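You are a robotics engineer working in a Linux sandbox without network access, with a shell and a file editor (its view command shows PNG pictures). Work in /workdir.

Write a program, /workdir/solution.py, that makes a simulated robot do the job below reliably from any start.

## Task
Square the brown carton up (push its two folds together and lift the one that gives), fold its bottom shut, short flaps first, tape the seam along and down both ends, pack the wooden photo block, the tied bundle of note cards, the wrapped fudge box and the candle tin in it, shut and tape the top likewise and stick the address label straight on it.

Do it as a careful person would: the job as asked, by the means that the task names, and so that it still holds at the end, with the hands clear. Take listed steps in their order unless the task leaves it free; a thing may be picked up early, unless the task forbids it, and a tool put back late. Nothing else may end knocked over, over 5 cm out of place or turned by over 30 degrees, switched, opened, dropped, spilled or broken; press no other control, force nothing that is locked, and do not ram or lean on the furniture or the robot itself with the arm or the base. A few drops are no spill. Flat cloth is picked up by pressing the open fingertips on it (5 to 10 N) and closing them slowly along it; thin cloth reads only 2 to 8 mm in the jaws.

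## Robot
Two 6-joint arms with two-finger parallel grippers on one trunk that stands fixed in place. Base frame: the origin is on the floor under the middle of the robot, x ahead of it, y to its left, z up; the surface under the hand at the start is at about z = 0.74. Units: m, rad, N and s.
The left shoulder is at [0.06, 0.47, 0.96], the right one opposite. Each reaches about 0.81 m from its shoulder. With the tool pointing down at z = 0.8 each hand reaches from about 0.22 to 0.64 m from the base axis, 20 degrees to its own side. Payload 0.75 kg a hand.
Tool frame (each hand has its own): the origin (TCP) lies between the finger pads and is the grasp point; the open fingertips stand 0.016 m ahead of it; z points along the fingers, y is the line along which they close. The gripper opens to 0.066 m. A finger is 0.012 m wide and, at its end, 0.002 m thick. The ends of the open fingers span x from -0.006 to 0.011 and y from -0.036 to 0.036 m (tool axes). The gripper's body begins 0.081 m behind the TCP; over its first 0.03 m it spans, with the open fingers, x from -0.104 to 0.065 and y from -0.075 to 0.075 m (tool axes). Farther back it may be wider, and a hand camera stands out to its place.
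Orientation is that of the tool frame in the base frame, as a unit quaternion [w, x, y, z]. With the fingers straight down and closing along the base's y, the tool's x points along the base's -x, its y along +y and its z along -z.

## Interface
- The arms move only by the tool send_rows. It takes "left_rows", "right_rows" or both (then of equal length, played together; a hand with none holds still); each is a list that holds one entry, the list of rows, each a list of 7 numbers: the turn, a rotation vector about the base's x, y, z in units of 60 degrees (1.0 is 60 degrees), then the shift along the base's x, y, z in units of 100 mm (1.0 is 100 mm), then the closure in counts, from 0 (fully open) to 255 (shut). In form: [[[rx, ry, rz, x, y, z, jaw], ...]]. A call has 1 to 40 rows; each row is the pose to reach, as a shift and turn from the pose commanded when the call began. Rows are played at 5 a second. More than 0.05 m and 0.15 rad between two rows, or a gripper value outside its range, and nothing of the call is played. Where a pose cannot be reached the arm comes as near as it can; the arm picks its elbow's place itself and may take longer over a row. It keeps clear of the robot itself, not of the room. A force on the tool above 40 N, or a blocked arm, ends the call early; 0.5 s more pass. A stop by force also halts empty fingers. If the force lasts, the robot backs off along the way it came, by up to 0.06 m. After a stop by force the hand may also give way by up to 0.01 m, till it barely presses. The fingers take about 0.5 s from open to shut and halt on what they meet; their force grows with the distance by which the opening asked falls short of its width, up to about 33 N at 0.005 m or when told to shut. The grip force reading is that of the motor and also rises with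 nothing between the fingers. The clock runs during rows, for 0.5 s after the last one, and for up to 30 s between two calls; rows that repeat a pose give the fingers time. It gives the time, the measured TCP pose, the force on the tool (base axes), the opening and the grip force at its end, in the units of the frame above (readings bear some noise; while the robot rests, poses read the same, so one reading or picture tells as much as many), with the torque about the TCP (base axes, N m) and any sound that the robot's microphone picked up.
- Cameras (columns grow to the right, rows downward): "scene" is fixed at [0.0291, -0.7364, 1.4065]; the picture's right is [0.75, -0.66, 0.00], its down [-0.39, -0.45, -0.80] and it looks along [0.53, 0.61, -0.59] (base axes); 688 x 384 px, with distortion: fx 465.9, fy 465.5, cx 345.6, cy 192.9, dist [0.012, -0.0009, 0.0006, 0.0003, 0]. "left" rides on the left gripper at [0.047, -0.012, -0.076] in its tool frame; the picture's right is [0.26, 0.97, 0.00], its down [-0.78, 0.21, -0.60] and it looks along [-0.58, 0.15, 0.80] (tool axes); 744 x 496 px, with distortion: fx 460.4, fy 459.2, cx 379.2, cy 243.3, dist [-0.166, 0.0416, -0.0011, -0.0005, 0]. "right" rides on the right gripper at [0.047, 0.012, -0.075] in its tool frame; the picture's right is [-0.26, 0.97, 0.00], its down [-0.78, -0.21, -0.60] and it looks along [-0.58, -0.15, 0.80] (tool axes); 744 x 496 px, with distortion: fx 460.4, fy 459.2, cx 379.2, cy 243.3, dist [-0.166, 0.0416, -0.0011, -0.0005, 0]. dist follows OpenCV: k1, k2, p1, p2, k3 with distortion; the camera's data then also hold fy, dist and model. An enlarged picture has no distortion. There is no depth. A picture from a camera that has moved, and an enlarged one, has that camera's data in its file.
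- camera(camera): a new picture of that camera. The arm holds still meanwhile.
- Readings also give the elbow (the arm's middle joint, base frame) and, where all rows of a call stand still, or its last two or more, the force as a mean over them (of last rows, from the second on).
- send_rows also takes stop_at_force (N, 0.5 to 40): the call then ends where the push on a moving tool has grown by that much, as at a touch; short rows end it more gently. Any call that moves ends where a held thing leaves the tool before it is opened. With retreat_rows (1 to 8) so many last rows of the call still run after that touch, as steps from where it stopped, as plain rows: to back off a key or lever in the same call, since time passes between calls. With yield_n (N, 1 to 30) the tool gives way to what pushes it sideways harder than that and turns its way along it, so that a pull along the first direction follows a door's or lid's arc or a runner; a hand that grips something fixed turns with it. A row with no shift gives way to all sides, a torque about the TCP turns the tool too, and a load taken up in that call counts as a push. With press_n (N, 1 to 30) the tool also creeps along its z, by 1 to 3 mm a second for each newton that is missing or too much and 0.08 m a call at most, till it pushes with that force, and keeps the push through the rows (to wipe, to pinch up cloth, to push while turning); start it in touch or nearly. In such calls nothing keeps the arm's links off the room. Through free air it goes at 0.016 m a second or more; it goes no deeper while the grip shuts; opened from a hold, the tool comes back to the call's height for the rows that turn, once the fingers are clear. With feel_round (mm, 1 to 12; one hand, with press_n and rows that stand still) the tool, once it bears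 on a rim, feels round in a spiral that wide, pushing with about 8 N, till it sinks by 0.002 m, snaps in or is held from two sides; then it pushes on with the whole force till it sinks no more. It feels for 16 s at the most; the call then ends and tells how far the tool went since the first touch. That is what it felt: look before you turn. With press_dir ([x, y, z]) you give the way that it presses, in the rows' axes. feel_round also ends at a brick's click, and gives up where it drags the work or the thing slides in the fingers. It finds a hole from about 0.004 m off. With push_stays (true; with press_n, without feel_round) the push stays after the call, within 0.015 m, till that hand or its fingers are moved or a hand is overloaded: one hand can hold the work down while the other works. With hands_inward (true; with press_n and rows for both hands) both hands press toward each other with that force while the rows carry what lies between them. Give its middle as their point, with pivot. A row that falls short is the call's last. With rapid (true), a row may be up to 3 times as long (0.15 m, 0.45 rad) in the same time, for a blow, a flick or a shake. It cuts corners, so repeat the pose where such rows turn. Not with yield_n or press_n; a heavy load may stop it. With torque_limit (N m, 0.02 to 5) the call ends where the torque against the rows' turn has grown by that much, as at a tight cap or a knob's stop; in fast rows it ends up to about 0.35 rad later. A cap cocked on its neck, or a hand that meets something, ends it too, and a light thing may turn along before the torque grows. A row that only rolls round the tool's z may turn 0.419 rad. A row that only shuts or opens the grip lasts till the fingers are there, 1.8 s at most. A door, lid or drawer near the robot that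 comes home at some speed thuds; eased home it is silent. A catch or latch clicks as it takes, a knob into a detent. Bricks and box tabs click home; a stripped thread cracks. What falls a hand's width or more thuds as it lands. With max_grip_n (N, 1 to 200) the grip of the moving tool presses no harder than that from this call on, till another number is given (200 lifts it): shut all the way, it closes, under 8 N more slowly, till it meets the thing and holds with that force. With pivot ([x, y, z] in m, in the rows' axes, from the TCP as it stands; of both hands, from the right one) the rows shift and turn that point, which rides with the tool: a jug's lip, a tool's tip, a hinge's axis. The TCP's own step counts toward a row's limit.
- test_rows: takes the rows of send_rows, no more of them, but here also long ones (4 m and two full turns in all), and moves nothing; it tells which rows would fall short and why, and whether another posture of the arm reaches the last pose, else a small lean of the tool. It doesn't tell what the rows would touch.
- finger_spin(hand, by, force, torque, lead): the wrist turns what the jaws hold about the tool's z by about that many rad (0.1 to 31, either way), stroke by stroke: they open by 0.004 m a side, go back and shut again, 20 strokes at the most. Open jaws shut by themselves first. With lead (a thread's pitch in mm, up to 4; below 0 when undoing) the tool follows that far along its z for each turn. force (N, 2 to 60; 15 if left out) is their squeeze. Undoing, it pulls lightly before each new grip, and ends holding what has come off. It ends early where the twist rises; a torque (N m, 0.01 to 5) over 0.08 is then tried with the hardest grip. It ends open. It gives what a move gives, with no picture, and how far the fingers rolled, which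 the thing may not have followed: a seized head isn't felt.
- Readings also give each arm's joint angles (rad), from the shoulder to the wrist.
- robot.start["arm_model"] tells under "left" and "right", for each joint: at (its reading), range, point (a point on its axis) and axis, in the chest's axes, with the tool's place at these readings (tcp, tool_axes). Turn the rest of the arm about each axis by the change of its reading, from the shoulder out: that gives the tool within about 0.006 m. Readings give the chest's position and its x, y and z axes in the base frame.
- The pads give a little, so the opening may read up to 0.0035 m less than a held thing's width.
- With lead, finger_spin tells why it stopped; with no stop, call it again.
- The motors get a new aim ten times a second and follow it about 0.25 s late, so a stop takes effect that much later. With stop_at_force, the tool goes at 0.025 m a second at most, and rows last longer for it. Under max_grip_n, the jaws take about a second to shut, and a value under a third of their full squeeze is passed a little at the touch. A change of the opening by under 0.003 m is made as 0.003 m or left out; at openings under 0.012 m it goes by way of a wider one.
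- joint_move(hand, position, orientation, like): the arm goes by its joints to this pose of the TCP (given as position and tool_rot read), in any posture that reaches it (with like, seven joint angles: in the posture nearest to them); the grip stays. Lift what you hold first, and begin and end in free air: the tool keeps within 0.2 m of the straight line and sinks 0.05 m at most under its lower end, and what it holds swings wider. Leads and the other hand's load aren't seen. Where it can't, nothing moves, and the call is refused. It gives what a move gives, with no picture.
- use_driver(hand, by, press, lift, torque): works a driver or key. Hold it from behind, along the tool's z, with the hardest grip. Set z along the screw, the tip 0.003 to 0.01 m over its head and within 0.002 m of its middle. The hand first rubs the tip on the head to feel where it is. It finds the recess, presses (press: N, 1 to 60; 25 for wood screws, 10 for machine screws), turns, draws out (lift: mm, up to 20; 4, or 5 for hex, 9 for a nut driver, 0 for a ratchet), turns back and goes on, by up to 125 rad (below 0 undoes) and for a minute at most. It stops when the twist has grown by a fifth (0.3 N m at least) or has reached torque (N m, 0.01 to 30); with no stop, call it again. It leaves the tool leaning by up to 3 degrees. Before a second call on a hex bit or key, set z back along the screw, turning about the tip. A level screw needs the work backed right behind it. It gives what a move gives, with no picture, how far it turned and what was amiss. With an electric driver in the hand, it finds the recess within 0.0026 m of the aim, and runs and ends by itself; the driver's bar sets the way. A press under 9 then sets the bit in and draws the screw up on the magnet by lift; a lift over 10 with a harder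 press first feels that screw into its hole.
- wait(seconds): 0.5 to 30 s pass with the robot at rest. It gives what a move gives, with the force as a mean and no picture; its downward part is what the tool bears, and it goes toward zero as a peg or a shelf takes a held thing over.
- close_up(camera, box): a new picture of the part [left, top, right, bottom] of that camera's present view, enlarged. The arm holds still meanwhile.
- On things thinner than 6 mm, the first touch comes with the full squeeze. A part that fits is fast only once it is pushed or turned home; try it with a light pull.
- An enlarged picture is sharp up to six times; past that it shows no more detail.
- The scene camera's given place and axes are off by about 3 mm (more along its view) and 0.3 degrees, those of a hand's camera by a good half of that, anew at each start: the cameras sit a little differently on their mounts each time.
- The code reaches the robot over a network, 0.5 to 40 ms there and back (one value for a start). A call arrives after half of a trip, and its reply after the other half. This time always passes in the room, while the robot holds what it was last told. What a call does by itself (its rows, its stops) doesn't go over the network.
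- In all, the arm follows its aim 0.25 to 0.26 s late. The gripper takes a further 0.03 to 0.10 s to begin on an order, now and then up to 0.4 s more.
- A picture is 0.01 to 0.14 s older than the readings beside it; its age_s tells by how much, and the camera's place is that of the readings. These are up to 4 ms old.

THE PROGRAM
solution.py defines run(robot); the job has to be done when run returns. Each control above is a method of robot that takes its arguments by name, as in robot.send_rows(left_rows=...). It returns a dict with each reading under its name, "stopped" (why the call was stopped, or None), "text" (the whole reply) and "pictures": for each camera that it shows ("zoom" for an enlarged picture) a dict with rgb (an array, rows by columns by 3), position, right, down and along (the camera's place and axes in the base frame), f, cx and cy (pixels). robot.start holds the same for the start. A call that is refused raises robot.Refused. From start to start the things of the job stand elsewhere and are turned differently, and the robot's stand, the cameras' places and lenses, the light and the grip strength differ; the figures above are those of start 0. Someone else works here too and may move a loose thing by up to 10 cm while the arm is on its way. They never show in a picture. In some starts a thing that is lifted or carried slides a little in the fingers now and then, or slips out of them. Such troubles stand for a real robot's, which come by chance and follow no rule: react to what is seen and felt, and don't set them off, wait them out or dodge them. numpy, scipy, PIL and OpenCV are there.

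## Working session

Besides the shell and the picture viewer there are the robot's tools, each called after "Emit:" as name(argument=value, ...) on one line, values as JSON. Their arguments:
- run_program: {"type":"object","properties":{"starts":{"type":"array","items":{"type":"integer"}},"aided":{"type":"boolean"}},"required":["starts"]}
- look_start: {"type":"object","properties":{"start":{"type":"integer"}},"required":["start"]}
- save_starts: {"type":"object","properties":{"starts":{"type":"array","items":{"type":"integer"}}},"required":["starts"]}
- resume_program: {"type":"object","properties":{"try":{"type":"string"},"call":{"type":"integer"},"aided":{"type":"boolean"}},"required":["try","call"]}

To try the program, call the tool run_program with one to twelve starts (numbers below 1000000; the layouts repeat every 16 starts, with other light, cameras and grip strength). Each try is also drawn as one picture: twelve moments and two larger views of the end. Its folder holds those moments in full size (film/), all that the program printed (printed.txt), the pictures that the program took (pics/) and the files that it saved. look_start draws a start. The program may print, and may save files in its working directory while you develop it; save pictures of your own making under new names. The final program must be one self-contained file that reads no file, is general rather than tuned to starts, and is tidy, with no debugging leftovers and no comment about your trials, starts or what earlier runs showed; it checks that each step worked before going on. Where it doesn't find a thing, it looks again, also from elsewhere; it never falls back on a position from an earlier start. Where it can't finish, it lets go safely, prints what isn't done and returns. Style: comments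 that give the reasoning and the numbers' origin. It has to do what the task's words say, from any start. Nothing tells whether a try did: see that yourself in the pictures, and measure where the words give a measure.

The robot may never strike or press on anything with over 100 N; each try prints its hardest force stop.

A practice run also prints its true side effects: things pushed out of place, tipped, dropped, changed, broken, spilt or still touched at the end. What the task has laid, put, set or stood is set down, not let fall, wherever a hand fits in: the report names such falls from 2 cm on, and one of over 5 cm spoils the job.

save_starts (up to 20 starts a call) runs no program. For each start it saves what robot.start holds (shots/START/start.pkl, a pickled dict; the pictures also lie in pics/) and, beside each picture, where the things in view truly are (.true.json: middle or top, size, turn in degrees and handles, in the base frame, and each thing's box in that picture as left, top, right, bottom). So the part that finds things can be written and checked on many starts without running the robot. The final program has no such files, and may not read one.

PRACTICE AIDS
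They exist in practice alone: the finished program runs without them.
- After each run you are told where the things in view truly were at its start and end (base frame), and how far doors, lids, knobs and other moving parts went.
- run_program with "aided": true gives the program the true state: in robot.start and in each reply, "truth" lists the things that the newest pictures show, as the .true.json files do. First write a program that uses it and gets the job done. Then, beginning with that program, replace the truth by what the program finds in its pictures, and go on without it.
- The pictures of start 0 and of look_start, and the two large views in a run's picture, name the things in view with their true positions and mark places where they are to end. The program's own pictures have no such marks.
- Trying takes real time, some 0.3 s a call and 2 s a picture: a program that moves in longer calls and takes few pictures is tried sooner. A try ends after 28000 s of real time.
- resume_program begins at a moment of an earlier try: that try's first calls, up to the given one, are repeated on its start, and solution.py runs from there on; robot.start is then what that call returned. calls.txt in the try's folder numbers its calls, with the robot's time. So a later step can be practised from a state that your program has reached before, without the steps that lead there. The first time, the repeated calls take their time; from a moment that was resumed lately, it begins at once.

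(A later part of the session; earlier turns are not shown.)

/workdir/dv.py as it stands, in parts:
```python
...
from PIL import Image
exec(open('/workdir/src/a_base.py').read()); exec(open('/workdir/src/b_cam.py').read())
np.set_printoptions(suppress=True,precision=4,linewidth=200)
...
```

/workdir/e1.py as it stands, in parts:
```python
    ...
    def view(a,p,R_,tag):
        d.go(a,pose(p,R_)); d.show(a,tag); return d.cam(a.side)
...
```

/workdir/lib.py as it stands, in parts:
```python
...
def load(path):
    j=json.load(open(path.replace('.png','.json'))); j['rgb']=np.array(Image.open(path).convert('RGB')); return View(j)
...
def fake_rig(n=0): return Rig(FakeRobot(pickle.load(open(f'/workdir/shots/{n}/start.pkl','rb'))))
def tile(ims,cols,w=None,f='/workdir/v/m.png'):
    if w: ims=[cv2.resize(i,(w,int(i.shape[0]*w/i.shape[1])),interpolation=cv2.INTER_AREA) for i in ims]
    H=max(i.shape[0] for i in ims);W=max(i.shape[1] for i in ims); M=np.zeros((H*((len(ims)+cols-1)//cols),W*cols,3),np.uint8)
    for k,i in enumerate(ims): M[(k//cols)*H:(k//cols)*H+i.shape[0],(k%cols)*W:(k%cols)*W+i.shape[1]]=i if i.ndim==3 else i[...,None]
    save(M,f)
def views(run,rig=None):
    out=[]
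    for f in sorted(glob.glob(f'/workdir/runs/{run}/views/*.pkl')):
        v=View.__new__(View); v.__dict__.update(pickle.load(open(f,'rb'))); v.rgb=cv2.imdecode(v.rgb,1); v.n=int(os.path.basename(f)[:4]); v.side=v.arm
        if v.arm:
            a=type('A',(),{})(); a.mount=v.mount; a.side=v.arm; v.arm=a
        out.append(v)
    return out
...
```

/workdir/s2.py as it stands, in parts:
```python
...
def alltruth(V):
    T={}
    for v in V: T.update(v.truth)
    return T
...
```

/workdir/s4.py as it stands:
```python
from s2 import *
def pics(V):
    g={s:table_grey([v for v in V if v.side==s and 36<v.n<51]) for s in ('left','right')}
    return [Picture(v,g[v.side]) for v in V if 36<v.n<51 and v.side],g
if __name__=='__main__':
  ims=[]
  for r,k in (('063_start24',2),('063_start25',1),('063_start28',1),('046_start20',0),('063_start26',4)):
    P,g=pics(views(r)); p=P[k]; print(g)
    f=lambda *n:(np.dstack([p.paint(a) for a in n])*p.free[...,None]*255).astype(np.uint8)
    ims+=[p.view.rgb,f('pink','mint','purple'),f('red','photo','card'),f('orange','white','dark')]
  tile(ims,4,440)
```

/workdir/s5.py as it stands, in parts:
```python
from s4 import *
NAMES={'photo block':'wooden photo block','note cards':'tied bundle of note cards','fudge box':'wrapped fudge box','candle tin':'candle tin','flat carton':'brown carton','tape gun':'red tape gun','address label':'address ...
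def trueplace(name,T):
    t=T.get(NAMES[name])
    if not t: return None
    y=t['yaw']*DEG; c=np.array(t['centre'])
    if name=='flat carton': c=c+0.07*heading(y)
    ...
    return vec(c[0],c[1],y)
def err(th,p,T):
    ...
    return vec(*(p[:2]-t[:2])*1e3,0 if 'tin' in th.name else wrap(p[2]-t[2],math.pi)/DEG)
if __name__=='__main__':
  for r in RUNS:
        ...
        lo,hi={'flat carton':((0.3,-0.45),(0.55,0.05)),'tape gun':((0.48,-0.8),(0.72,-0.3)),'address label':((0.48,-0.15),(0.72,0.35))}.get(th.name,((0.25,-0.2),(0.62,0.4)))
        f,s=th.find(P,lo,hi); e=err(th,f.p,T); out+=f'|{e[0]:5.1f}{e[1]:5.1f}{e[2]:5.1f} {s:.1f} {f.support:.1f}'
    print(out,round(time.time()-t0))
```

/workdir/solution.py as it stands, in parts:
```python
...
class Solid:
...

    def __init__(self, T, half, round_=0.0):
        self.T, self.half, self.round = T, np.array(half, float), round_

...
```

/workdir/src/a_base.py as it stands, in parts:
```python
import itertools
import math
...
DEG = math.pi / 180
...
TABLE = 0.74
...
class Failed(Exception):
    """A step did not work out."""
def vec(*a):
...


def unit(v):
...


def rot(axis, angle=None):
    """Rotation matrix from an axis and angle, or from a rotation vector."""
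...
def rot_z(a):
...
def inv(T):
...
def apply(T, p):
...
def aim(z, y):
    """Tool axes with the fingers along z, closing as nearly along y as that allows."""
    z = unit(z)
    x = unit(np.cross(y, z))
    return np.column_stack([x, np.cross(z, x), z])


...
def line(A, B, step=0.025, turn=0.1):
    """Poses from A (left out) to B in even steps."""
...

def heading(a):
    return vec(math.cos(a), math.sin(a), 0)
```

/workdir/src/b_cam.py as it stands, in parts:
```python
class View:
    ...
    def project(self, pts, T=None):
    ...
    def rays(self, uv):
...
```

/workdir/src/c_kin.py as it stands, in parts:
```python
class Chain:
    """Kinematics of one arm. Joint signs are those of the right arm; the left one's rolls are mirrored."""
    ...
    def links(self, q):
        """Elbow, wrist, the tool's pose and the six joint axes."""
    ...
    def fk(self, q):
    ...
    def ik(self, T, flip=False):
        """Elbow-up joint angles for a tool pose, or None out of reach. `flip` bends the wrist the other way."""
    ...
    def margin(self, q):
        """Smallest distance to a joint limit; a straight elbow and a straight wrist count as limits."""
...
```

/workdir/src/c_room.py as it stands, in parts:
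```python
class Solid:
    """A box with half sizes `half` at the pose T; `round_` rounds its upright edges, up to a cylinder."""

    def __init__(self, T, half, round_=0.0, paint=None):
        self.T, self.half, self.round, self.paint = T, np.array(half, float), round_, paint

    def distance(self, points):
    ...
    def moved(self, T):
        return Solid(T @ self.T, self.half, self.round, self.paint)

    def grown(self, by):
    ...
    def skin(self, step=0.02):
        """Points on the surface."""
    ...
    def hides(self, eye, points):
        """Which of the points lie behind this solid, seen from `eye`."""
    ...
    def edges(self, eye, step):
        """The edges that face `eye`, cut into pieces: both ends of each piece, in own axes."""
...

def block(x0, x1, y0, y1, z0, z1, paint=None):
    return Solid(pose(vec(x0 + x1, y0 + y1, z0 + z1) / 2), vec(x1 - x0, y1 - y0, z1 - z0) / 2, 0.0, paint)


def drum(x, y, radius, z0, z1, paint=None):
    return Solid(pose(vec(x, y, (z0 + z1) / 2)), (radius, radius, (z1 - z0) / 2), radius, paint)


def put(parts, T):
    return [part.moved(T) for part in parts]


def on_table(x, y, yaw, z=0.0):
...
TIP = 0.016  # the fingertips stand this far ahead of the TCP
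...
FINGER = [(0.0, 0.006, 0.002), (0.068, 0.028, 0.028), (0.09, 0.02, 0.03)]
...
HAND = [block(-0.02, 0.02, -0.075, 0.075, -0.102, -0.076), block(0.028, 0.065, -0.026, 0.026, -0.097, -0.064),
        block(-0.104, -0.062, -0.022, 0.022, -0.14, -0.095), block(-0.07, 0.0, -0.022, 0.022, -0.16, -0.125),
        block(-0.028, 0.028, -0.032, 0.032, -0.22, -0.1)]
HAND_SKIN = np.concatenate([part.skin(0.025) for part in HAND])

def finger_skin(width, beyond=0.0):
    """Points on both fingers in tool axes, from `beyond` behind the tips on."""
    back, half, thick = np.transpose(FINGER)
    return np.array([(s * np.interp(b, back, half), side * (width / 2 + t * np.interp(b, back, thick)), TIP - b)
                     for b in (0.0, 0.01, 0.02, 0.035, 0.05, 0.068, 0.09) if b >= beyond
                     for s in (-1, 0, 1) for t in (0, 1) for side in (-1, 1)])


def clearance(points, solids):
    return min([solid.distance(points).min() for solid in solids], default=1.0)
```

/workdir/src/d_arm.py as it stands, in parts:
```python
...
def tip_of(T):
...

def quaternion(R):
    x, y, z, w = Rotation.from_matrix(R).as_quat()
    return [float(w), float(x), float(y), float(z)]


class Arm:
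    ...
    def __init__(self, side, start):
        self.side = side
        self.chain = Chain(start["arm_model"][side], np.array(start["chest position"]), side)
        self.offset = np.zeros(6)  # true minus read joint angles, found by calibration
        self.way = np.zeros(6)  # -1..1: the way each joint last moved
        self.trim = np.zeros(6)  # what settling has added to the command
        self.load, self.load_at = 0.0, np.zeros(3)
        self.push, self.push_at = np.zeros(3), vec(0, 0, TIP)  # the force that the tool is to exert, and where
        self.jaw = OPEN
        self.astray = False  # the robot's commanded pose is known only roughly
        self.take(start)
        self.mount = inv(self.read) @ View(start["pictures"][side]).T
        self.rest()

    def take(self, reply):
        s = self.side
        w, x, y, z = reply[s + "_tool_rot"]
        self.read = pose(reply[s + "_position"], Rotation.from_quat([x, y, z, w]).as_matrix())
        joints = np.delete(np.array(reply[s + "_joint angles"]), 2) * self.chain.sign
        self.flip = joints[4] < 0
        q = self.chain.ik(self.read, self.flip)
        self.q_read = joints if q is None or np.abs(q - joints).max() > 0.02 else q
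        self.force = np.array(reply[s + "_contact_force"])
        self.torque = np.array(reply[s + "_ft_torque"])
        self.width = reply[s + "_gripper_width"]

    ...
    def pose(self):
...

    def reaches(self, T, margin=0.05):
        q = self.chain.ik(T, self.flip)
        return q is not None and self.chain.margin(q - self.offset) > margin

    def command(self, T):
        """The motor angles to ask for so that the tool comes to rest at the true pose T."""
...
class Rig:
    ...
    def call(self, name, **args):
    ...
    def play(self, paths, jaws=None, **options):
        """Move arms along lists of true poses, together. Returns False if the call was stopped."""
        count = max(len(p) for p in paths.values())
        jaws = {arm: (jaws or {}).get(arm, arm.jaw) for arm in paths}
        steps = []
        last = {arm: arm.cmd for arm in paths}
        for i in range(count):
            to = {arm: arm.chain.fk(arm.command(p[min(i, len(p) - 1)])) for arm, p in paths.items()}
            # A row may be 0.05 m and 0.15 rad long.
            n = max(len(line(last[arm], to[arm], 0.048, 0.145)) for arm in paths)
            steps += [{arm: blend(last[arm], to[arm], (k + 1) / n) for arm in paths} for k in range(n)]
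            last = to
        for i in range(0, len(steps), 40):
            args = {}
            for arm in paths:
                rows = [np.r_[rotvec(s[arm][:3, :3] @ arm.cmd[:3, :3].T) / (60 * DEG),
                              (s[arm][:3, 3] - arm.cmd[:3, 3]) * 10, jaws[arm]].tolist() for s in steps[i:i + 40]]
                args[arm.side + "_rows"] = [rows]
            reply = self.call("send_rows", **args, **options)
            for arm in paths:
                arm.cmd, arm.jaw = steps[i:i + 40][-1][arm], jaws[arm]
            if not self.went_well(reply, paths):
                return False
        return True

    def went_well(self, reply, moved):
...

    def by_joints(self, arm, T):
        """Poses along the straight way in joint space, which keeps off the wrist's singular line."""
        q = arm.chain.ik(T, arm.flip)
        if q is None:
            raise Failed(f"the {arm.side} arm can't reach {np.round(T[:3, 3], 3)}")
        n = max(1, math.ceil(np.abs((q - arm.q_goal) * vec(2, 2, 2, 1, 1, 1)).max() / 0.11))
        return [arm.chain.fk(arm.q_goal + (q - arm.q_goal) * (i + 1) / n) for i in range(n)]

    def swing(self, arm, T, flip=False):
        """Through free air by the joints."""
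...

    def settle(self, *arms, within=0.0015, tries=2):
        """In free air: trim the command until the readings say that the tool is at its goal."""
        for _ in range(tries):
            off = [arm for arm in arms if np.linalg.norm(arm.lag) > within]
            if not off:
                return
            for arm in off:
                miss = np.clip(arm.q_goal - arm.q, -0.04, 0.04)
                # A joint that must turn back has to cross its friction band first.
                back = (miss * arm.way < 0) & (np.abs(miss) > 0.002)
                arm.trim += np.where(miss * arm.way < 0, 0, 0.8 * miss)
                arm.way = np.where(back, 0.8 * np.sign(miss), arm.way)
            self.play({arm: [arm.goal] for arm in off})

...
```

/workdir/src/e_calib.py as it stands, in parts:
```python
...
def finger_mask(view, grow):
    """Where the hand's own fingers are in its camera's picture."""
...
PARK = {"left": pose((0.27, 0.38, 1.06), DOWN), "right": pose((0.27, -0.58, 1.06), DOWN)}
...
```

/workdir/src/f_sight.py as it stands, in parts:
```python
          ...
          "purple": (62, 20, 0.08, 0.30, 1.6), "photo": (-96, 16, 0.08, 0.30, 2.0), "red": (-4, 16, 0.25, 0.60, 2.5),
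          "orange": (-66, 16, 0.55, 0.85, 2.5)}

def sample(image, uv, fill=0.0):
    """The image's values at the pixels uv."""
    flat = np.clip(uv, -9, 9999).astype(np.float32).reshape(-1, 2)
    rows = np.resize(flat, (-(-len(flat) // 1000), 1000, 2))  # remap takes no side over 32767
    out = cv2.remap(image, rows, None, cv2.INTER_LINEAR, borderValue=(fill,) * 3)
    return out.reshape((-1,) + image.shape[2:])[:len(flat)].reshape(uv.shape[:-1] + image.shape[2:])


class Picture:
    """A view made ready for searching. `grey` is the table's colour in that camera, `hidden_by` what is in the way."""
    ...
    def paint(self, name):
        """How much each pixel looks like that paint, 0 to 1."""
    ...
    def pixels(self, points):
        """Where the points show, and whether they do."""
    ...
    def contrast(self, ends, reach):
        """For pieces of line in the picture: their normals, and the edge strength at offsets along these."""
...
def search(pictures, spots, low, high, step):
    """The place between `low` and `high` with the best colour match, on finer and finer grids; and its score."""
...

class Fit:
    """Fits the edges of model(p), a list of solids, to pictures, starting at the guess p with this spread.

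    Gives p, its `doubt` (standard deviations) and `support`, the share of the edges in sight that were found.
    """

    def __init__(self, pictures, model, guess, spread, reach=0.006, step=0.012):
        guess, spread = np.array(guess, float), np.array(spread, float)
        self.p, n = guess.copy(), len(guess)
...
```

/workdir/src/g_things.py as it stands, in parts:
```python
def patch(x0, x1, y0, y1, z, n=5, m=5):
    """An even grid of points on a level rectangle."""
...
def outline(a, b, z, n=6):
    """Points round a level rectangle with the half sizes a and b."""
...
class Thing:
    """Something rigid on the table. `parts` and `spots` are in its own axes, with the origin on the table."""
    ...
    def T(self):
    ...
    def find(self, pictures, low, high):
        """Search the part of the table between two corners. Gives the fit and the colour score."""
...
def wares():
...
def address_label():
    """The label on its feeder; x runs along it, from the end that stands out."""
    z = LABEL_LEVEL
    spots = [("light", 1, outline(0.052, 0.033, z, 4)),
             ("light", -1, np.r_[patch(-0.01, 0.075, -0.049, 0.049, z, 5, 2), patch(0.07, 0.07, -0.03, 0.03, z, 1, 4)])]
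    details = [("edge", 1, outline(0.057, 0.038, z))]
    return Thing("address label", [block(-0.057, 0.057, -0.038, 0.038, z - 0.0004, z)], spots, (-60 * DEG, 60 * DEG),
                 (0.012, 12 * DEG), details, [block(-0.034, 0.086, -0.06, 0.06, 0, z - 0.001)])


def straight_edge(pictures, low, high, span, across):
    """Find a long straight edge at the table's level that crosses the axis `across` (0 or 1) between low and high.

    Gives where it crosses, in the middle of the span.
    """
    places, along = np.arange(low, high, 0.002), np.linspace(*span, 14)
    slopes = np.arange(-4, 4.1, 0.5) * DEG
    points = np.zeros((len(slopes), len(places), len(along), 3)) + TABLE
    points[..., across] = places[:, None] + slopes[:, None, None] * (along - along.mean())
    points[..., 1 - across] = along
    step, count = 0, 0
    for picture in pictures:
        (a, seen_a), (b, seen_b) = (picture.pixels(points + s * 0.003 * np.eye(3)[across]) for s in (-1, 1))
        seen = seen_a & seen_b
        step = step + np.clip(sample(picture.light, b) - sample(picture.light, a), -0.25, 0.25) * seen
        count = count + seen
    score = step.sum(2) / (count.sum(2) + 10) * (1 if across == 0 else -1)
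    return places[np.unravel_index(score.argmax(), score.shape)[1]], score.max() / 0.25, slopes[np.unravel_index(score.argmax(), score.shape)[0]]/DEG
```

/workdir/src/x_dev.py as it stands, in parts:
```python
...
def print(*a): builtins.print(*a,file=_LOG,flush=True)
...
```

View /workdir/v/m.png

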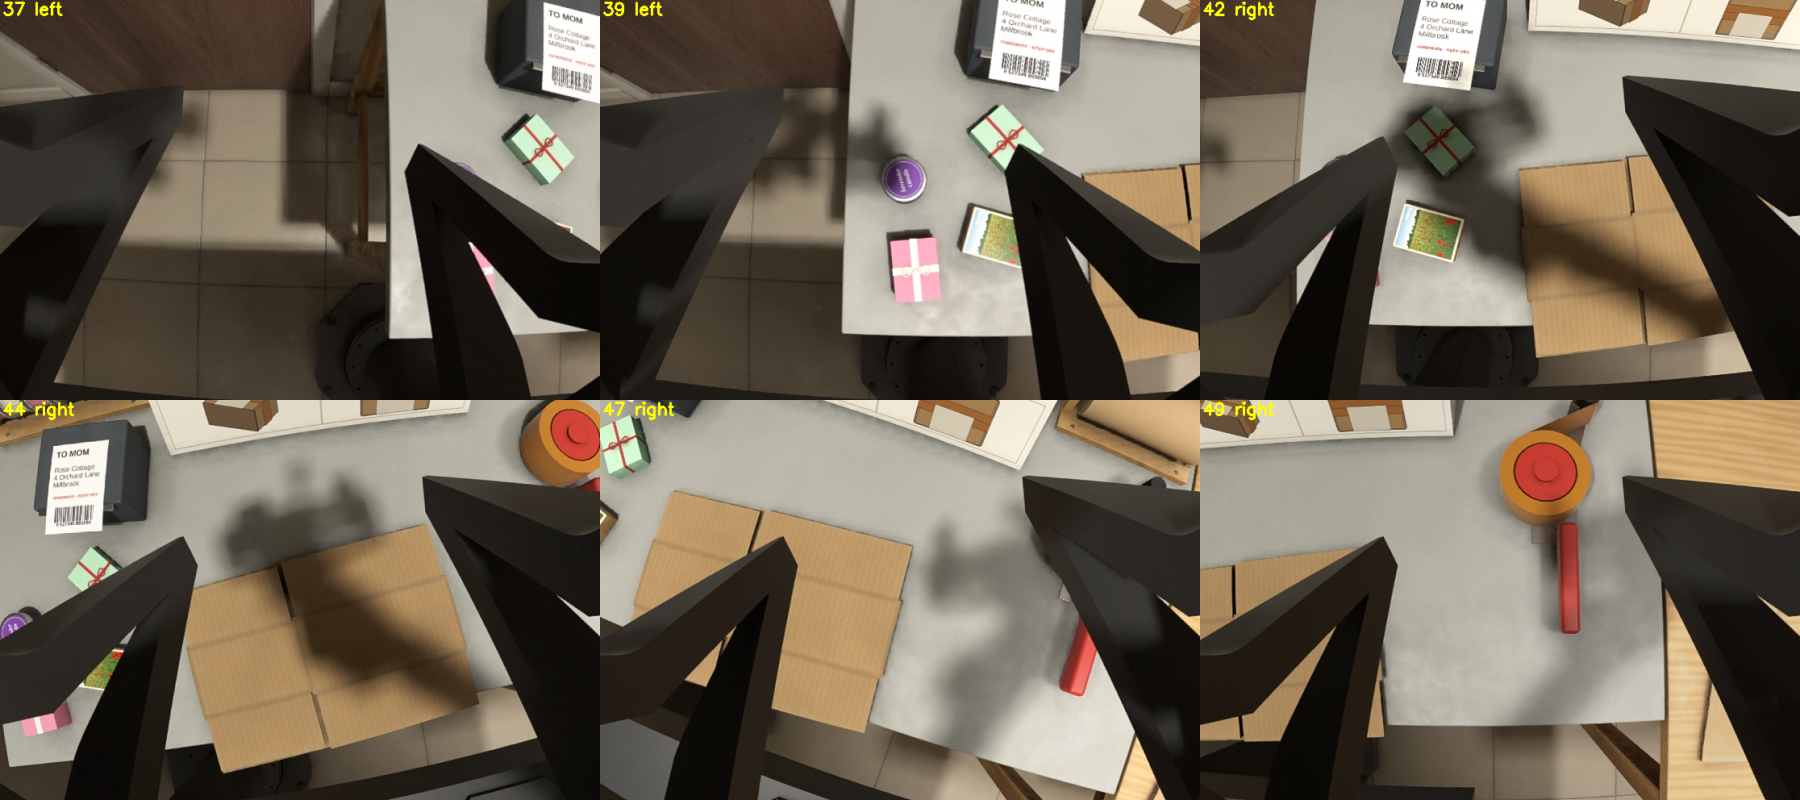

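```bash
cd /workdir; python3 - <<'E'
s=open('src/g_things.py').read()
a=s.index('    spots = [("light", 1, outline(0.052'); b=s.index('    return Thing("address label"')
s=s[:a]+'''    rim = np.r_[patch(-0.01, 0.075, -0.049, 0.049, z, 5, 2), patch(0.072, 0.072, -0.03, 0.03, z, 1, 4)]
    inner = patch(-0.045, 0.045, -0.03, 0.03, z, 5, 3)
    spots = [("light", 1, inner), ("light", -1, rim), ("slate", 1, rim), ("slate", -0.5, inner)]
    details = [("edge", 1, outline(0.057, 0.038, z)), ("light", 1, outline(0.054, 0.035, z))]
'''+s[b:]
s=s.replace('''        seen = seen_a & seen_b
''','''        seen = seen_a & seen_b & (sample(picture.paint("card"), b if across == 0 else a) < 0.3)
''')
open('src/g_things.py','w').write(s)
s=open('src/f_sight.py').read()
s=s.replace('''"orange": (-66, 16, 0.55, 0.85, 2.5)}''','''"orange": (-66, 16, 0.55, 0.85, 2.5), "slate": (120, 30, 0.015, 0.05, 0.25)}''')
open('src/f_sight.py','w').write(s)
s=open('s5.py').read()
s=s.replace("if __name__","""def allpics(r):
    V=views(r); P,g=pics(V)
    class U(pickle.Unpickler):
        def persistent_load(s,n): return globals()[n]
    st=U(open(f'runs/{r}/marks/calib.pkl','rb')).load()
    for v in V:
        if v.side and v.n<36: a=st[v.side]; v.arm.mount=a.mount; v.T=a.chain.fk(v.q_read+a.offset)@a.mount
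    return V,alltruth(V),P,[Picture(v,g[v.side]) for v in V if v.side and v.n<51]
if __name__""")
open('s5.py','w').write(s)
E
cat > s6.py <<'E'
from s5 import *
for r in RUNS:
    t0=time.time(); V,T,P,A=allpics(r); out=r[-2:]
    fr=straight_edge(P,0.18,0.36,(-0.55,0.12),0); le=straight_edge(A,0.05,0.55,(fr[0]+0.02,fr[0]+0.35),1); ba=straight_edge(A,fr[0]+0.3,fr[0]+0.5,(le[0]-0.68,le[0]-0.38),0)
    for Q in (P,A):
        th=address_label(); f,s=th.find(Q,(0.48,-0.15),(0.72,le[0]-0.05)); e=err(th,f.p,T); out+=f'|{e[0]:5.1f}{e[1]:5.1f}{e[2]:5.1f} {s:.1f} {f.support:.1f}'
    W=wares()
    for th in W: th.place=trueplace(th.name,T)
    parts=[s for th in W for s in th.solids]
    c=np.mean([th.T[:3,3] for th in W],0)
    def model(p): return put(parts,pose(c+p[:3],rot_z(p[3]))@pose(-c))
    p0=Fit(P,model,np.zeros(4),(.01,.01,.001,.02),0.008).p
    for sel in ('left','right'):
        f=Fit([p for p in A if sel in(None,p.view.side)],model,p0,(.01,.01,.01,.02),0.004); out+=f' | {np.round(f.p[:3]*1e3,1)} {f.support:.1f}'
    print(out,np.round(fr,3),np.round(le,3),np.round(ba,3),round(time.time()-t0))
E
python3 s6.py
```

```text
16|  3.0  0.7 -0.6 1.0 0.8|  0.3 -0.8 -0.5 1.1 0.8 | [ 3.2  0.7 -0.3] 0.8 | [ 0.2  0.5 -1.4] 0.8 [0.242 0.677 0.   ] [0.252 0.587 0.5  ] [ 0.626  0.779 -1.5  ] 5
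17|  3.2 -4.9 -0.4 1.0 0.8|  3.1 -4.9 -0.3 1.0 0.9 | [ 3.5 -3.  -0.2] 0.9 | [ 4.4 -3.   2.2] 0.7 [0.24  0.615 0.   ] [0.398 0.395 0.   ] [0.64  0.749 0.5  ] 6
18| -4.5  1.0  0.1 0.9 1.0| -4.3  1.8  0.2 1.2 0.9 | [-3.3  0.5 -1.1] 0.9 | [-3.7 -0.8  1.8] 0.9 [ 0.286  0.567 -0.5  ] [0.304 0.741 0.5  ] [0.688 0.849 0.   ] 5
19| -1.2  0.6  0.2 0.9 0.8| -1.0 -0.0  0.3 1.0 0.9 | [ 0.1 -0.3 -0.8] 0.9 | [-0.5 -0.9 -1.2] 0.9 [ 0.242  0.5   -0.5  ] [ 0.154  0.787 -1.   ] [0.63 0.88 1.  ] 5
20|  3.4 -2.6  0.0 1.3 0.9|  3.7 -2.8 -0.2 1.3 0.7 | [ 4.3 -2.3 -1.8] 0.9 | [ 2.3 -4.3  3.8] 0.9 [0.244 0.688 0.   ] [0.252 0.534 0.5  ] [0.638 0.506 2.   ] 6
21|  1.5 -2.1 -0.7 1.2 1.0|  1.9 -1.9 -0.6 1.2 0.8 | [ 2.6 -1.5  1.3] 0.9 | [ 2.8 -2.4  1.9] 0.9 [0.24  0.655 0.   ] [0.352 0.544 0.5  ] [0.64  0.639 0.5  ] 5
22| -6.5  5.3  0.6 1.1 0.9| -6.3  4.9  0.2 1.3 0.8 | [-5.2  3.2  0.4] 0.8 | [-5.   3.8  0.4] 0.9 [ 0.286  0.553 -1.   ] [0.258 0.709 0.5  ] [0.662 0.748 1.5  ] 5
23| 15.4 97.5-15.0 1.1 0.1|  8.2 -4.4 -0.4 1.0 0.6 | [ 8.3 -2.7  1.5] 0.9 | [ 7.3 -4.2  4.6] 0.9 [0.246 0.677 0.   ] [0.35  0.428 1.   ] [0.64  0.702 1.5  ] 5
24|  1.7  3.7  0.9 1.1 0.9|  1.9  4.2  1.1 1.2 0.8 | [ 3.   1.9 -1.5] 0.9 | [2.5 1.5 2.5] 0.9 [ 0.292  0.592 -0.5  ] [0.306 0.699 1.   ] [0.666 0.856 1.5  ] 6
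25| 36.6 12.7  0.7 1.2 0.8|  4.9  2.7  0.6 1.1 0.9 | [ 4.7  3.2 -0.5] 0.9 | [3.  1.7 0.1] 0.9 [ 0.248  0.667 -0.5  ] [0.354 0.612 1.   ] [ 0.646  0.945 -0.5  ] 6
26| -4.6  4.7 -0.9 0.9 0.6| -4.5  5.2  0.5 0.9 0.6 | [-2.4  3.4 -2.8] 0.9 | [-4.3  1.9 -3.3] 0.9 [0.294 0.585 0.   ] [0.256 0.619 0.   ] [ 0.686  0.922 -0.5  ] 5
27| -0.6  3.4  0.1 1.0 1.0| -0.5  3.7  0.3 1.0 0.9 | [ 0.5  2.3 -0.5] 0.9 | [-1.1  1.1  1.3] 0.9 [0.296 0.688 0.   ] [0.408 0.566 0.5  ] [0.684 0.72  1.   ] 5
28|  1.1  2.4  0.8 1.2 1.0|  1.5  2.4  0.8 1.3 1.0 | [ 2.2  1.1 -0.3] 1.0 | [2.3 0.8 0. ] 1.0 [ 0.244  0.677 -0.5  ] [0.254 0.793 0.5  ] [0.636 0.835 0.   ] 5
29| -2.9 -4.4 -0.1 1.1 1.0| -3.4 -4.3 -0.1 1.1 0.8 | [-0.9 -3.7 -3.6] 0.9 | [-1.9 -2.6 -1.3] 0.9 [0.236 0.677 0.   ] [ 0.298  0.717 -0.5  ] [0.632 0.949 0.5  ] 6
30| -1.2  0.0  0.7 1.2 0.9| -1.0 -0.4  0.5 1.1 0.9 | [-1.7 -0.5  2.2] 0.9 | [-1.9 -2.1 -0.4] 0.9 [ 0.24   0.667 -0.5  ] [0.352 0.573 1.   ] [0.636 0.675 0.   ] 6
31| 24.4 92.5  3.3 1.1 0.3| -3.5  0.2 -0.2 1.2 0.9 | [-2.9 -1.5 -0.3] 0.9 | [-3.2 -0.6  0.7] 0.9 [ 0.238  0.63  -0.5  ] [0.352 0.58  1.5  ] [0.636 0.814 0.   ] 6
```

```bash
cd /workdir; python3 - <<'E'
s=open('src/f_sight.py').read()
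a=s.index('class Fit:')
s=s[:a]+'''def edge_misses(picture, variants, width, only=None, step=0.012):
    """Compare the edges of variants[0], a list of solids, with the picture, out to about `width` (m) beside them.

    Gives for each piece of edge in sight: how far off the picture shows it (pixels), how clearly (0 to 1), the
    width in pixels, and how far it moves in each of the other variants.
    """
    parts = variants[0]
    own = [part.edges(picture.eye, step)[:None if only is None or k in only else 0] / part.half
           for k, part in enumerate(parts)]
    index = np.repeat(np.arange(len(parts)), [len(e) for e in own])
    ends = np.array([np.concatenate([apply(q.T, e * q.half) for q, e in zip(v, own)]) for v in variants])
    uv, seen = picture.pixels(ends[0])
    middle = ends[0].mean(1)
    keep = seen.all(1) & (np.linalg.norm(uv[:, 1] - uv[:, 0], axis=1) > 3)
    for k, part in enumerate(parts):
        keep &= (index == k) | ~part.grown(-0.0005).hides(picture.eye, middle)
    if not keep.any():
        return np.zeros(0), np.zeros(0), np.zeros(0), np.zeros((0, len(variants) - 1))
    sigma = np.maximum(width * picture.view.K[0, 0] / np.linalg.norm(middle[keep] - picture.eye, axis=1), 1.2)
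    normal, offsets, strength = picture.contrast(uv[keep], math.ceil(min(2.5 * sigma.max(), 60)))
    peak = (strength >= np.roll(strength, 1, 1)) & (strength >= np.roll(strength, -1, 1))
    peak[:, [0, -1]] = False
    merit = peak * strength ** 2 / (strength ** 2 + 0.12 ** 2) * np.exp(-(offsets / sigma[:, None]) ** 2 / 2)
    rows, at = np.arange(len(merit)), np.clip(merit.argmax(1), 1, len(offsets) - 2)
    a, b, c = (strength[rows, at + k] for k in (-1, 0, 1))
    miss = offsets[at] + np.clip(0.25 * (c - a) / np.maximum(2 * b - a - c, 1e-6), -0.25, 0.25)
    moved = picture.view.project(ends[:, keep].mean(2))
    return miss, merit[rows, at], sigma, ((moved[1:] - moved[0]) * normal).sum(2).T


def edge_support(pictures, parts, width=0.0012, only=None):
    """The share of the parts' edges in sight that the pictures show; little if few are in sight."""
    merit = np.concatenate([edge_misses(picture, [parts], width, only)[1] for picture in pictures])
    return np.minimum(merit / 0.4, 1).sum() / (len(merit) + 3)


class Fit:
    """Fits the edges of model(p), a list of solids, to pictures, starting at a guess for p with this spread.

    The band in which edges are looked for shrinks from `reach` to about a pixel.
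    """

    def __init__(self, pictures, model, guess, spread, reach=0.006):
        guess, spread = np.array(guess, float), np.array(spread, float)
        self.p = guess.copy()
        for width in np.r_[np.geomspace(reach, 0.0012, 7), 0.0012]:
            variants = [model(self.p)] + [model(self.p + 1e-4 * e) for e in np.eye(len(guess))]
            H, g = np.diag(spread ** -2), (guess - self.p) / spread ** 2
            for picture in pictures:
                miss, merit, sigma, J = edge_misses(picture, variants, width)
                weighted = J.T * merit / sigma ** 2 / 1e-4
                H, g = H + weighted @ J / 1e-4, g + weighted @ miss
            self.p = self.p + np.linalg.solve(H, g)
        self.doubt = np.sqrt(np.diag(np.linalg.inv(H)))
        self.support = edge_support(pictures, model(self.p))
'''
s=s.replace('''    flat = np.clip(uv, -9, 9999).astype(np.float32).reshape(-1, 2)
    rows = np.resize(flat, (-(-len(flat) // 1000), 1000, 2))''','''    flat = np.clip(uv, -9, 9999).astype(np.float32).reshape(-1, 2)
    rows = np.resize(flat, (len(flat) // 500 + 1, 500, 2))''')
open('src/f_sight.py','w').write(s)
s=open('src/g_things.py').read()
s=s.replace(", score.max() / 0.25, slopes[np.unravel_index(score.argmax(), score.shape)[0]]/DEG",", score.max() / 0.25")
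s+='''

CARD = 0.0035  # the card's thickness
LONG, WIDE = 0.1 + CARD / 2, 0.07 + CARD / 2  # from the box's middle to the middle planes of its walls
FLAP = 0.07
RIM_BOTTOM_UP, RIM_UPRIGHT = 0.167, 0.098  # height of the long flaps' creases; the short ones' lie 4 mm lower


class Box:
    """The squared carton, standing. Its x runs along the seam, toward the robot's right."""

    def __init__(self, place, rim):
        self.place, self.rim = vec(*place), rim
        self.corner = 90 * DEG  # angle from the long walls to the short ones
        self.flaps = np.zeros(4)  # inward angles of the upper flaps at -x, +x (short) and -y, +y (long)

    @property
    def T(self):
        return on_table(*self.place)

    @property
    def top(self):
        return self.rim + CARD / 2

    @property
    def solids(self):
        return self.model(np.r_[self.place, self.corner, self.flaps])

    def model(self, p):
        u, v = X * LONG, heading(p[3]) * WIDE
        walls, flaps = [], []
        for middle, along, hinge, angle in zip((-u, u, -v, v), (-v, v, u, -u), self.rim - vec(4, 4, 0, 0) / 1e3, p[4:]):
            F = on_table(*p[:3]) @ pose(middle + Z * hinge, rot_z(math.atan2(along[1], along[0])))
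            half = np.linalg.norm(along)
            walls.append(block(-half, half, -CARD / 2, CARD / 2, -hinge, 0).moved(F))
            flaps.append(block(CARD - half, half - CARD, -CARD / 2, CARD / 2, 0, FLAP).moved(F @ pose(R=rot(X, -angle))))
        return walls + flaps

    def find(self, pictures, within, loose):
        """Fit the box up to `within` from where it is thought to be; the flaps in `loose` may be 40 degrees off."""
        state = np.r_[self.place, self.corner, self.flaps]
        spread = np.r_[0.01, 0.01, 0.1, 0.1, [0.15 if k in loose else 0.05 for k in range(4)]]
        parts = self.model(np.r_[0, 0, 0, state[3:]])
        spots = [("card", 1, np.concatenate([part.grown(-0.004).skin(0.05)[::2] for part in parts]) - Z * TABLE)]
        span = vec(within, within, 0.15 + 3 * within)
        place = search(pictures, spots, self.place - span, self.place + span, (0.014, 0.014, 0.12))[0]
        fit = max((Fit(pictures, self.model, np.r_[p, state[3:]], spread, 0.008) for p in (self.place, place)),
                  key=lambda f: f.support)
        if not loose:
            return fit
        state = fit.p.copy()
        for k in loose:
            tries = [np.r_[state[:4 + k], self.flaps[k] + a, state[5 + k:]] for a in np.arange(-40, 41, 4) * DEG]
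            state = max(tries, key=lambda p: edge_support(pictures, self.model(p), 0.0025, [4 + k]))
        return max(fit, Fit(pictures, self.model, state, spread, 0.004), key=lambda f: f.support)
'''
open('src/g_things.py','w').write(s)
E
cat >> lib.py <<'E'
def overlay(v,parts,col=(0,255,0),im=None):
    im=v.rgb.copy() if im is None else im; eye=v.T[:3,3]
    for k,p in enumerate(parts):
        e=apply(p.T,p.edges(eye,0.006))
        if not len(e): continue
        keep=np.ones(len(e),bool)
        for j,q in enumerate(parts):
            if j!=k: keep&=~q.grown(-0.0005).hides(eye,e.mean(1))
        for a,b in v.project(e[keep]):
            if max(abs(a).max(),abs(b).max())<5000: cv2.line(im,tuple((a*16).astype(int)),tuple(((a+b)*8).astype(int)),col,1,cv2.LINE_AA,4)
    return im
E
python3 - <<'E'
import os; os.chdir('/workdir')
from lib import *
ims=[]
for r in sorted(os.listdir('runs')):
    if r.endswith('start11') and r>='036':
        for v in views(r):
            if v.side and any('brown carton' in k for k in v.truth): 
                im=v.rgb.copy(); cv2.putText(im,f'{r[:3]} {v.n} {v.side}',(3,40),0,1.5,(255,255,0),3); ims.append(im)
print(len(ims)); tile(ims[::max(1,len(ims)//48)][:48],8,236)
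E
```

```text
84
```

View /workdir/v/m.png

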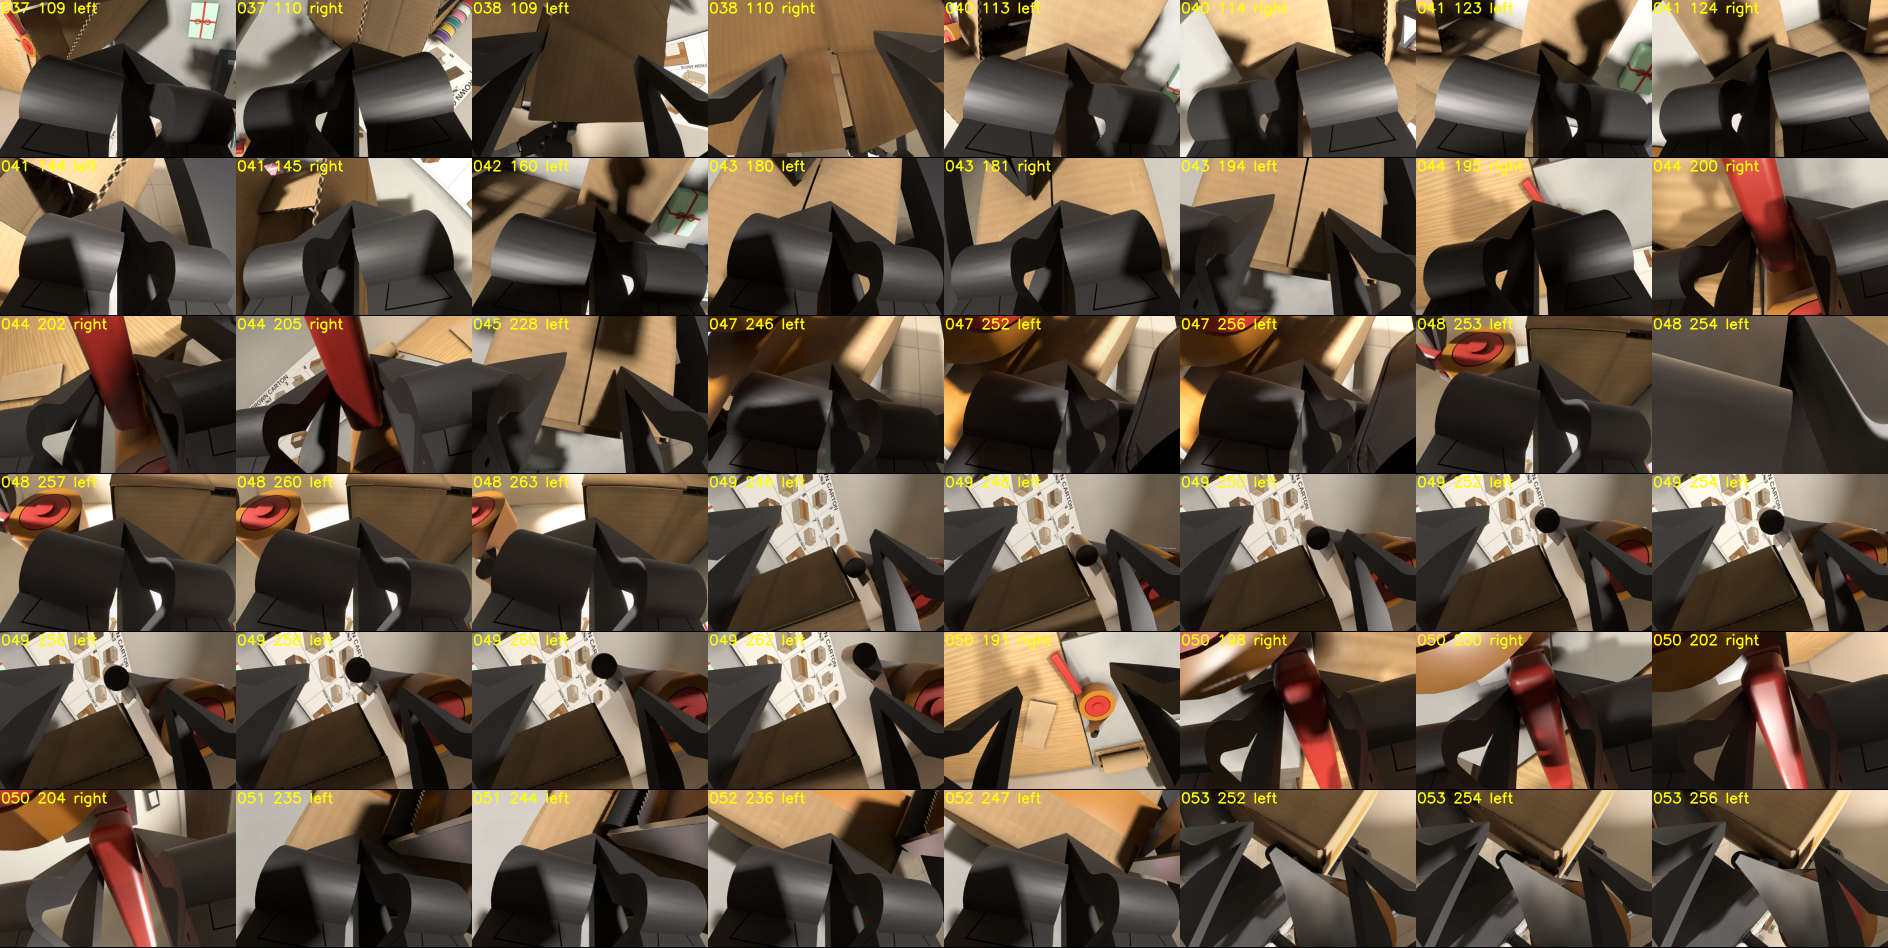

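```bash
cd /workdir; python3 - <<'E'
s=open('src/d_arm.py').read()
s=s.replace('''        self.chain = Chain(start["arm_model"][side], np.array(start["chest position"]), side)
''','''        self.motors, self.chain = (Chain(start["arm_model"][side], np.array(start["chest position"]), side)
                                   for _ in range(2))  # as the readings have it, and as it truly stands
''')
s=s.replace('''        self.load, self.load_at = 0.0, np.zeros(3)
''','''        self.load, self.load_at = 0.0, np.zeros(3)
        self.held = np.zeros((0, 3))  # points on what the hand carries, in tool axes
''')
s=s.replace("q = self.chain.ik(self.read, self.flip)","q = self.motors.ik(self.read, self.flip)")
s=s.replace('''    def reaches(self, T, margin=0.05):
        q = self.chain.ik(T, self.flip)
        return q is not None and self.chain.margin(q - self.offset) > margin
''','''    def ease(self, T, flip=False):
        """How far the joints stay from their limits at this pose (rad); below 0 it is out of reach."""
        q = self.chain.ik(T, flip)
        return -1.0 if q is None else min(self.chain.margin(q - self.offset), abs(q[4]) - 0.15)

    def skin(self, q, width):
        """Points on the hand, on what it holds and under the forearm, which is about 0.07 m thick."""
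        elbow, wrist, T, axes = self.chain.links(q)
        forearm = np.linspace(wrist, elbow, 7)[:, None] + 0.038 * np.array([-Z, axes[1], -axes[1]])
        return np.r_[apply(T, np.r_[HAND_SKIN, finger_skin(width), self.held]), forearm.reshape(-1, 3)]

    @property
    def solids(self):
        elbow, wrist, T, _ = self.chain.links(self.q)
        back, half, thick = np.transpose(FINGER)
        fingers = [block(-np.interp(b, back, half), np.interp(b, back, half),
                         *sorted(side * (self.width / 2 + vec(0, np.interp(b, back, thick)))), TIP - b, TIP - b + 0.023)
                   for b in (0.023, 0.046, 0.069, 0.092) for side in (-1, 1)]
        return put(HAND + fingers, T) + [rod(wrist, elbow, 0.04), rod(elbow, self.chain.shoulder, 0.045)]

    def carry(self, load=0.0, at=(0, 0, 0), parts=()):
        """Note what the hand holds: its mass, where that sits and its parts, in tool axes."""
        self.load, self.load_at = load, np.array(at, float)
        self.held = np.concatenate([part.skin(0.03) for part in parts] or [np.zeros((0, 3))])
''')
s=s.replace("to = {arm: arm.chain.fk(arm.command(p[min(i, len(p) - 1)]))","to = {arm: arm.motors.fk(arm.command(p[min(i, len(p) - 1)]))")
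a=s.index('    def by_joints(self'); b=s.index('    def settle(')
s=s[:a]+'''    def swing(self, arm, T):
        """Through free air by the joints, which keeps off the wrist's singular line."""
        q = arm.chain.ik(T, arm.flip)
        if q is None:
            raise Failed(f"the {arm.side} arm can't reach {np.round(T[:3, 3], 3)}")
        return self.play({arm: [arm.chain.fk(p) for p in joint_line(arm.q_goal, q)]})

    def jump(self, arm, q):
        """A short joint_move. It can bend the wrist the other way, and it sets the commanded pose anew."""
        before, arm.flip = arm.flip, q[4] < 0
        try:
            asked = arm.command(arm.chain.fk(q))
        finally:
            arm.flip = before
        arm.cmd, arm.astray = arm.motors.fk(asked), False
        like = np.insert(asked * arm.chain.sign, 2, 0).tolist()
        return self.went_well(self.call("joint_move", hand=arm.side, position=arm.cmd[:3, 3].tolist(),
                                        orientation=quaternion(arm.cmd[:3, :3]), like=like), [arm])

'''+s[b:]
s=s.replace('''def quaternion(R):''','''def joint_line(a, b):
    """Joint angles from a (left out) to b, in steps that fit a row each."""
    return np.linspace(a, b, max(1, math.ceil(np.abs((b - a) * vec(1.6, 1.6, 1.6, 1, 1, 1)).max() / 0.12)) + 1)[1:]


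def quaternion(R):''')
open('src/d_arm.py','w').write(s)
s=open('src/c_room.py').read()
s=s.replace('''def put(parts, T):''','''def rod(a, b, half):
    return Solid(pose((a + b) / 2, aim(b - a, Y + 0.1 * X)), (half, half, np.linalg.norm(b - a) / 2 + half / 2))


def put(parts, T):''')
s=s.replace('''def clearance(points, solids):
    return min([solid.distance(points).min() for solid in solids], default=1.0)''','''def clearance(points, solids, enough=0.05):
    """How near the points come to the solids; any distance over `enough` counts as that."""
    low, high = points.min(0), points.max(0)
    for solid in solids:
        size = np.abs(solid.T[:3, :3]) @ solid.half
        if np.maximum(low - solid.T[:3, 3] - size, solid.T[:3, 3] - size - high).max() < max(enough, 0):
            enough = min(enough, solid.distance(points).min())
    return enough''')
s=s.replace("round_=0.0, paint=None):","round_=0.0):").replace("self.T, self.half, self.round, self.paint = T, np.array(half, float), round_, paint","self.T, self.half, self.round = T, np.array(half, float), round_").replace(", self.paint)",")").replace("z1, paint=None):","z1):").replace(", 0.0, paint)",")").replace(", radius, paint)",", radius)")
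s=s.replace("def finger_skin(","@functools.lru_cache(maxsize=64)\ndef finger_skin(")
open('src/c_room.py','w').write(s)
s=open('src/a_base.py').read()
s=s.replace("import itertools","import functools\nimport itertools")
s=s.replace('''def heading(a):''','''def cross(a, b):
    return vec(a[1] * b[2] - a[2] * b[1], a[2] * b[0] - a[0] * b[2], a[0] * b[1] - a[1] * b[0])


def heading(a):''').replace("x = unit(np.cross(y, z))\n    return np.column_stack([x, np.cross(z, x), z])","x = unit(cross(y, z))\n    return np.column_stack([x, cross(z, x), z])")
open('src/a_base.py','w').write(s)
E
grep -n "paint" src/c_room.py; python3 - <<'E'
import os; os.chdir('/workdir')
from s5 import *
# free region of the hand pictures
V=views('063_start25'); ims=[]
for v in V:
    if v.n in (39,42):
        m=~finger_mask(v,8); d=cv2.distanceTransform(np.pad(m,1).astype(np.uint8),cv2.DIST_L2,5); j,i=np.unravel_index(d.argmax(),d.shape); print(v.side,i,j,d.max(),v.rays([(i,j)])@v.T[:3,:3],v.arm.mount[:3,:3]@unit((v.rays([(i,j)])@v.T[:3,:3])[0]))
rig=fake_rig(11); L,R=rig.arms
for a in (L,R):
    print(a.chain.crank,a.chain.ik(PARK[a.side]))
    for q in ((0,-0.6,1.6,0,0.35,0),(0,-0.4,1.7,0,0.35,0),(0,-0.3,1.5,0,0.35,0)):
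        e,w,T,_=a.chain.links(vec(*q)); print(q,e,w,tip_of(T),T[:3,2])
E
```

```text
left 344 340 156.58296 [[-0.0771  0.2125  1.    ]] [-0.7419  0.1214  0.6594]
right 412 342 152.0 [[0.0719 0.217  1.    ]] [-0.7462 -0.1245  0.654 ]
0.19609303172917175 [-0.4051 -0.4315  1.9942  0.      1.5789 -0.4051]
(0, -0.6, 1.6, 0, 0.35, 0) [-0.0603  0.4701  1.2411] [0.1921 0.4701 1.4032] [0.4026 0.4701 1.4505] [0.9757 0.     0.219 ]
(0, -0.4, 1.7, 0, 0.35, 0) [-0.002   0.4701  1.2594] [0.287  0.4701 1.3396] [0.5021 0.4701 1.3226] [ 0.9969  0.     -0.0791]
(0, -0.3, 1.5, 0, 0.35, 0) [0.0282 0.4701 1.2641] [0.3077 0.4701 1.3728] [0.5235 0.4701 1.3773] [0.9998 0.     0.0208]
0.19580323034953284 [-0.4827 -0.4028  1.9719  0.      1.5725 -0.4827]
(0, -0.6, 1.6, 0, 0.35, 0) [-0.0604 -0.4699  1.2411] [ 0.1921 -0.4699  1.4033] [ 0.4026 -0.4699  1.4505] [0.9757 0.     0.219 ]
(0, -0.4, 1.7, 0, 0.35, 0) [-0.0021 -0.4699  1.2594] [ 0.287  -0.4699  1.3397] [ 0.5021 -0.4699  1.3226] [ 0.9969  0.     -0.0791]
(0, -0.3, 1.5, 0, 0.35, 0) [ 0.0281 -0.4699  1.2641] [ 0.3078 -0.4699  1.3728] [ 0.5235 -0.4699  1.3773] [0.9998 0.     0.0208]
```

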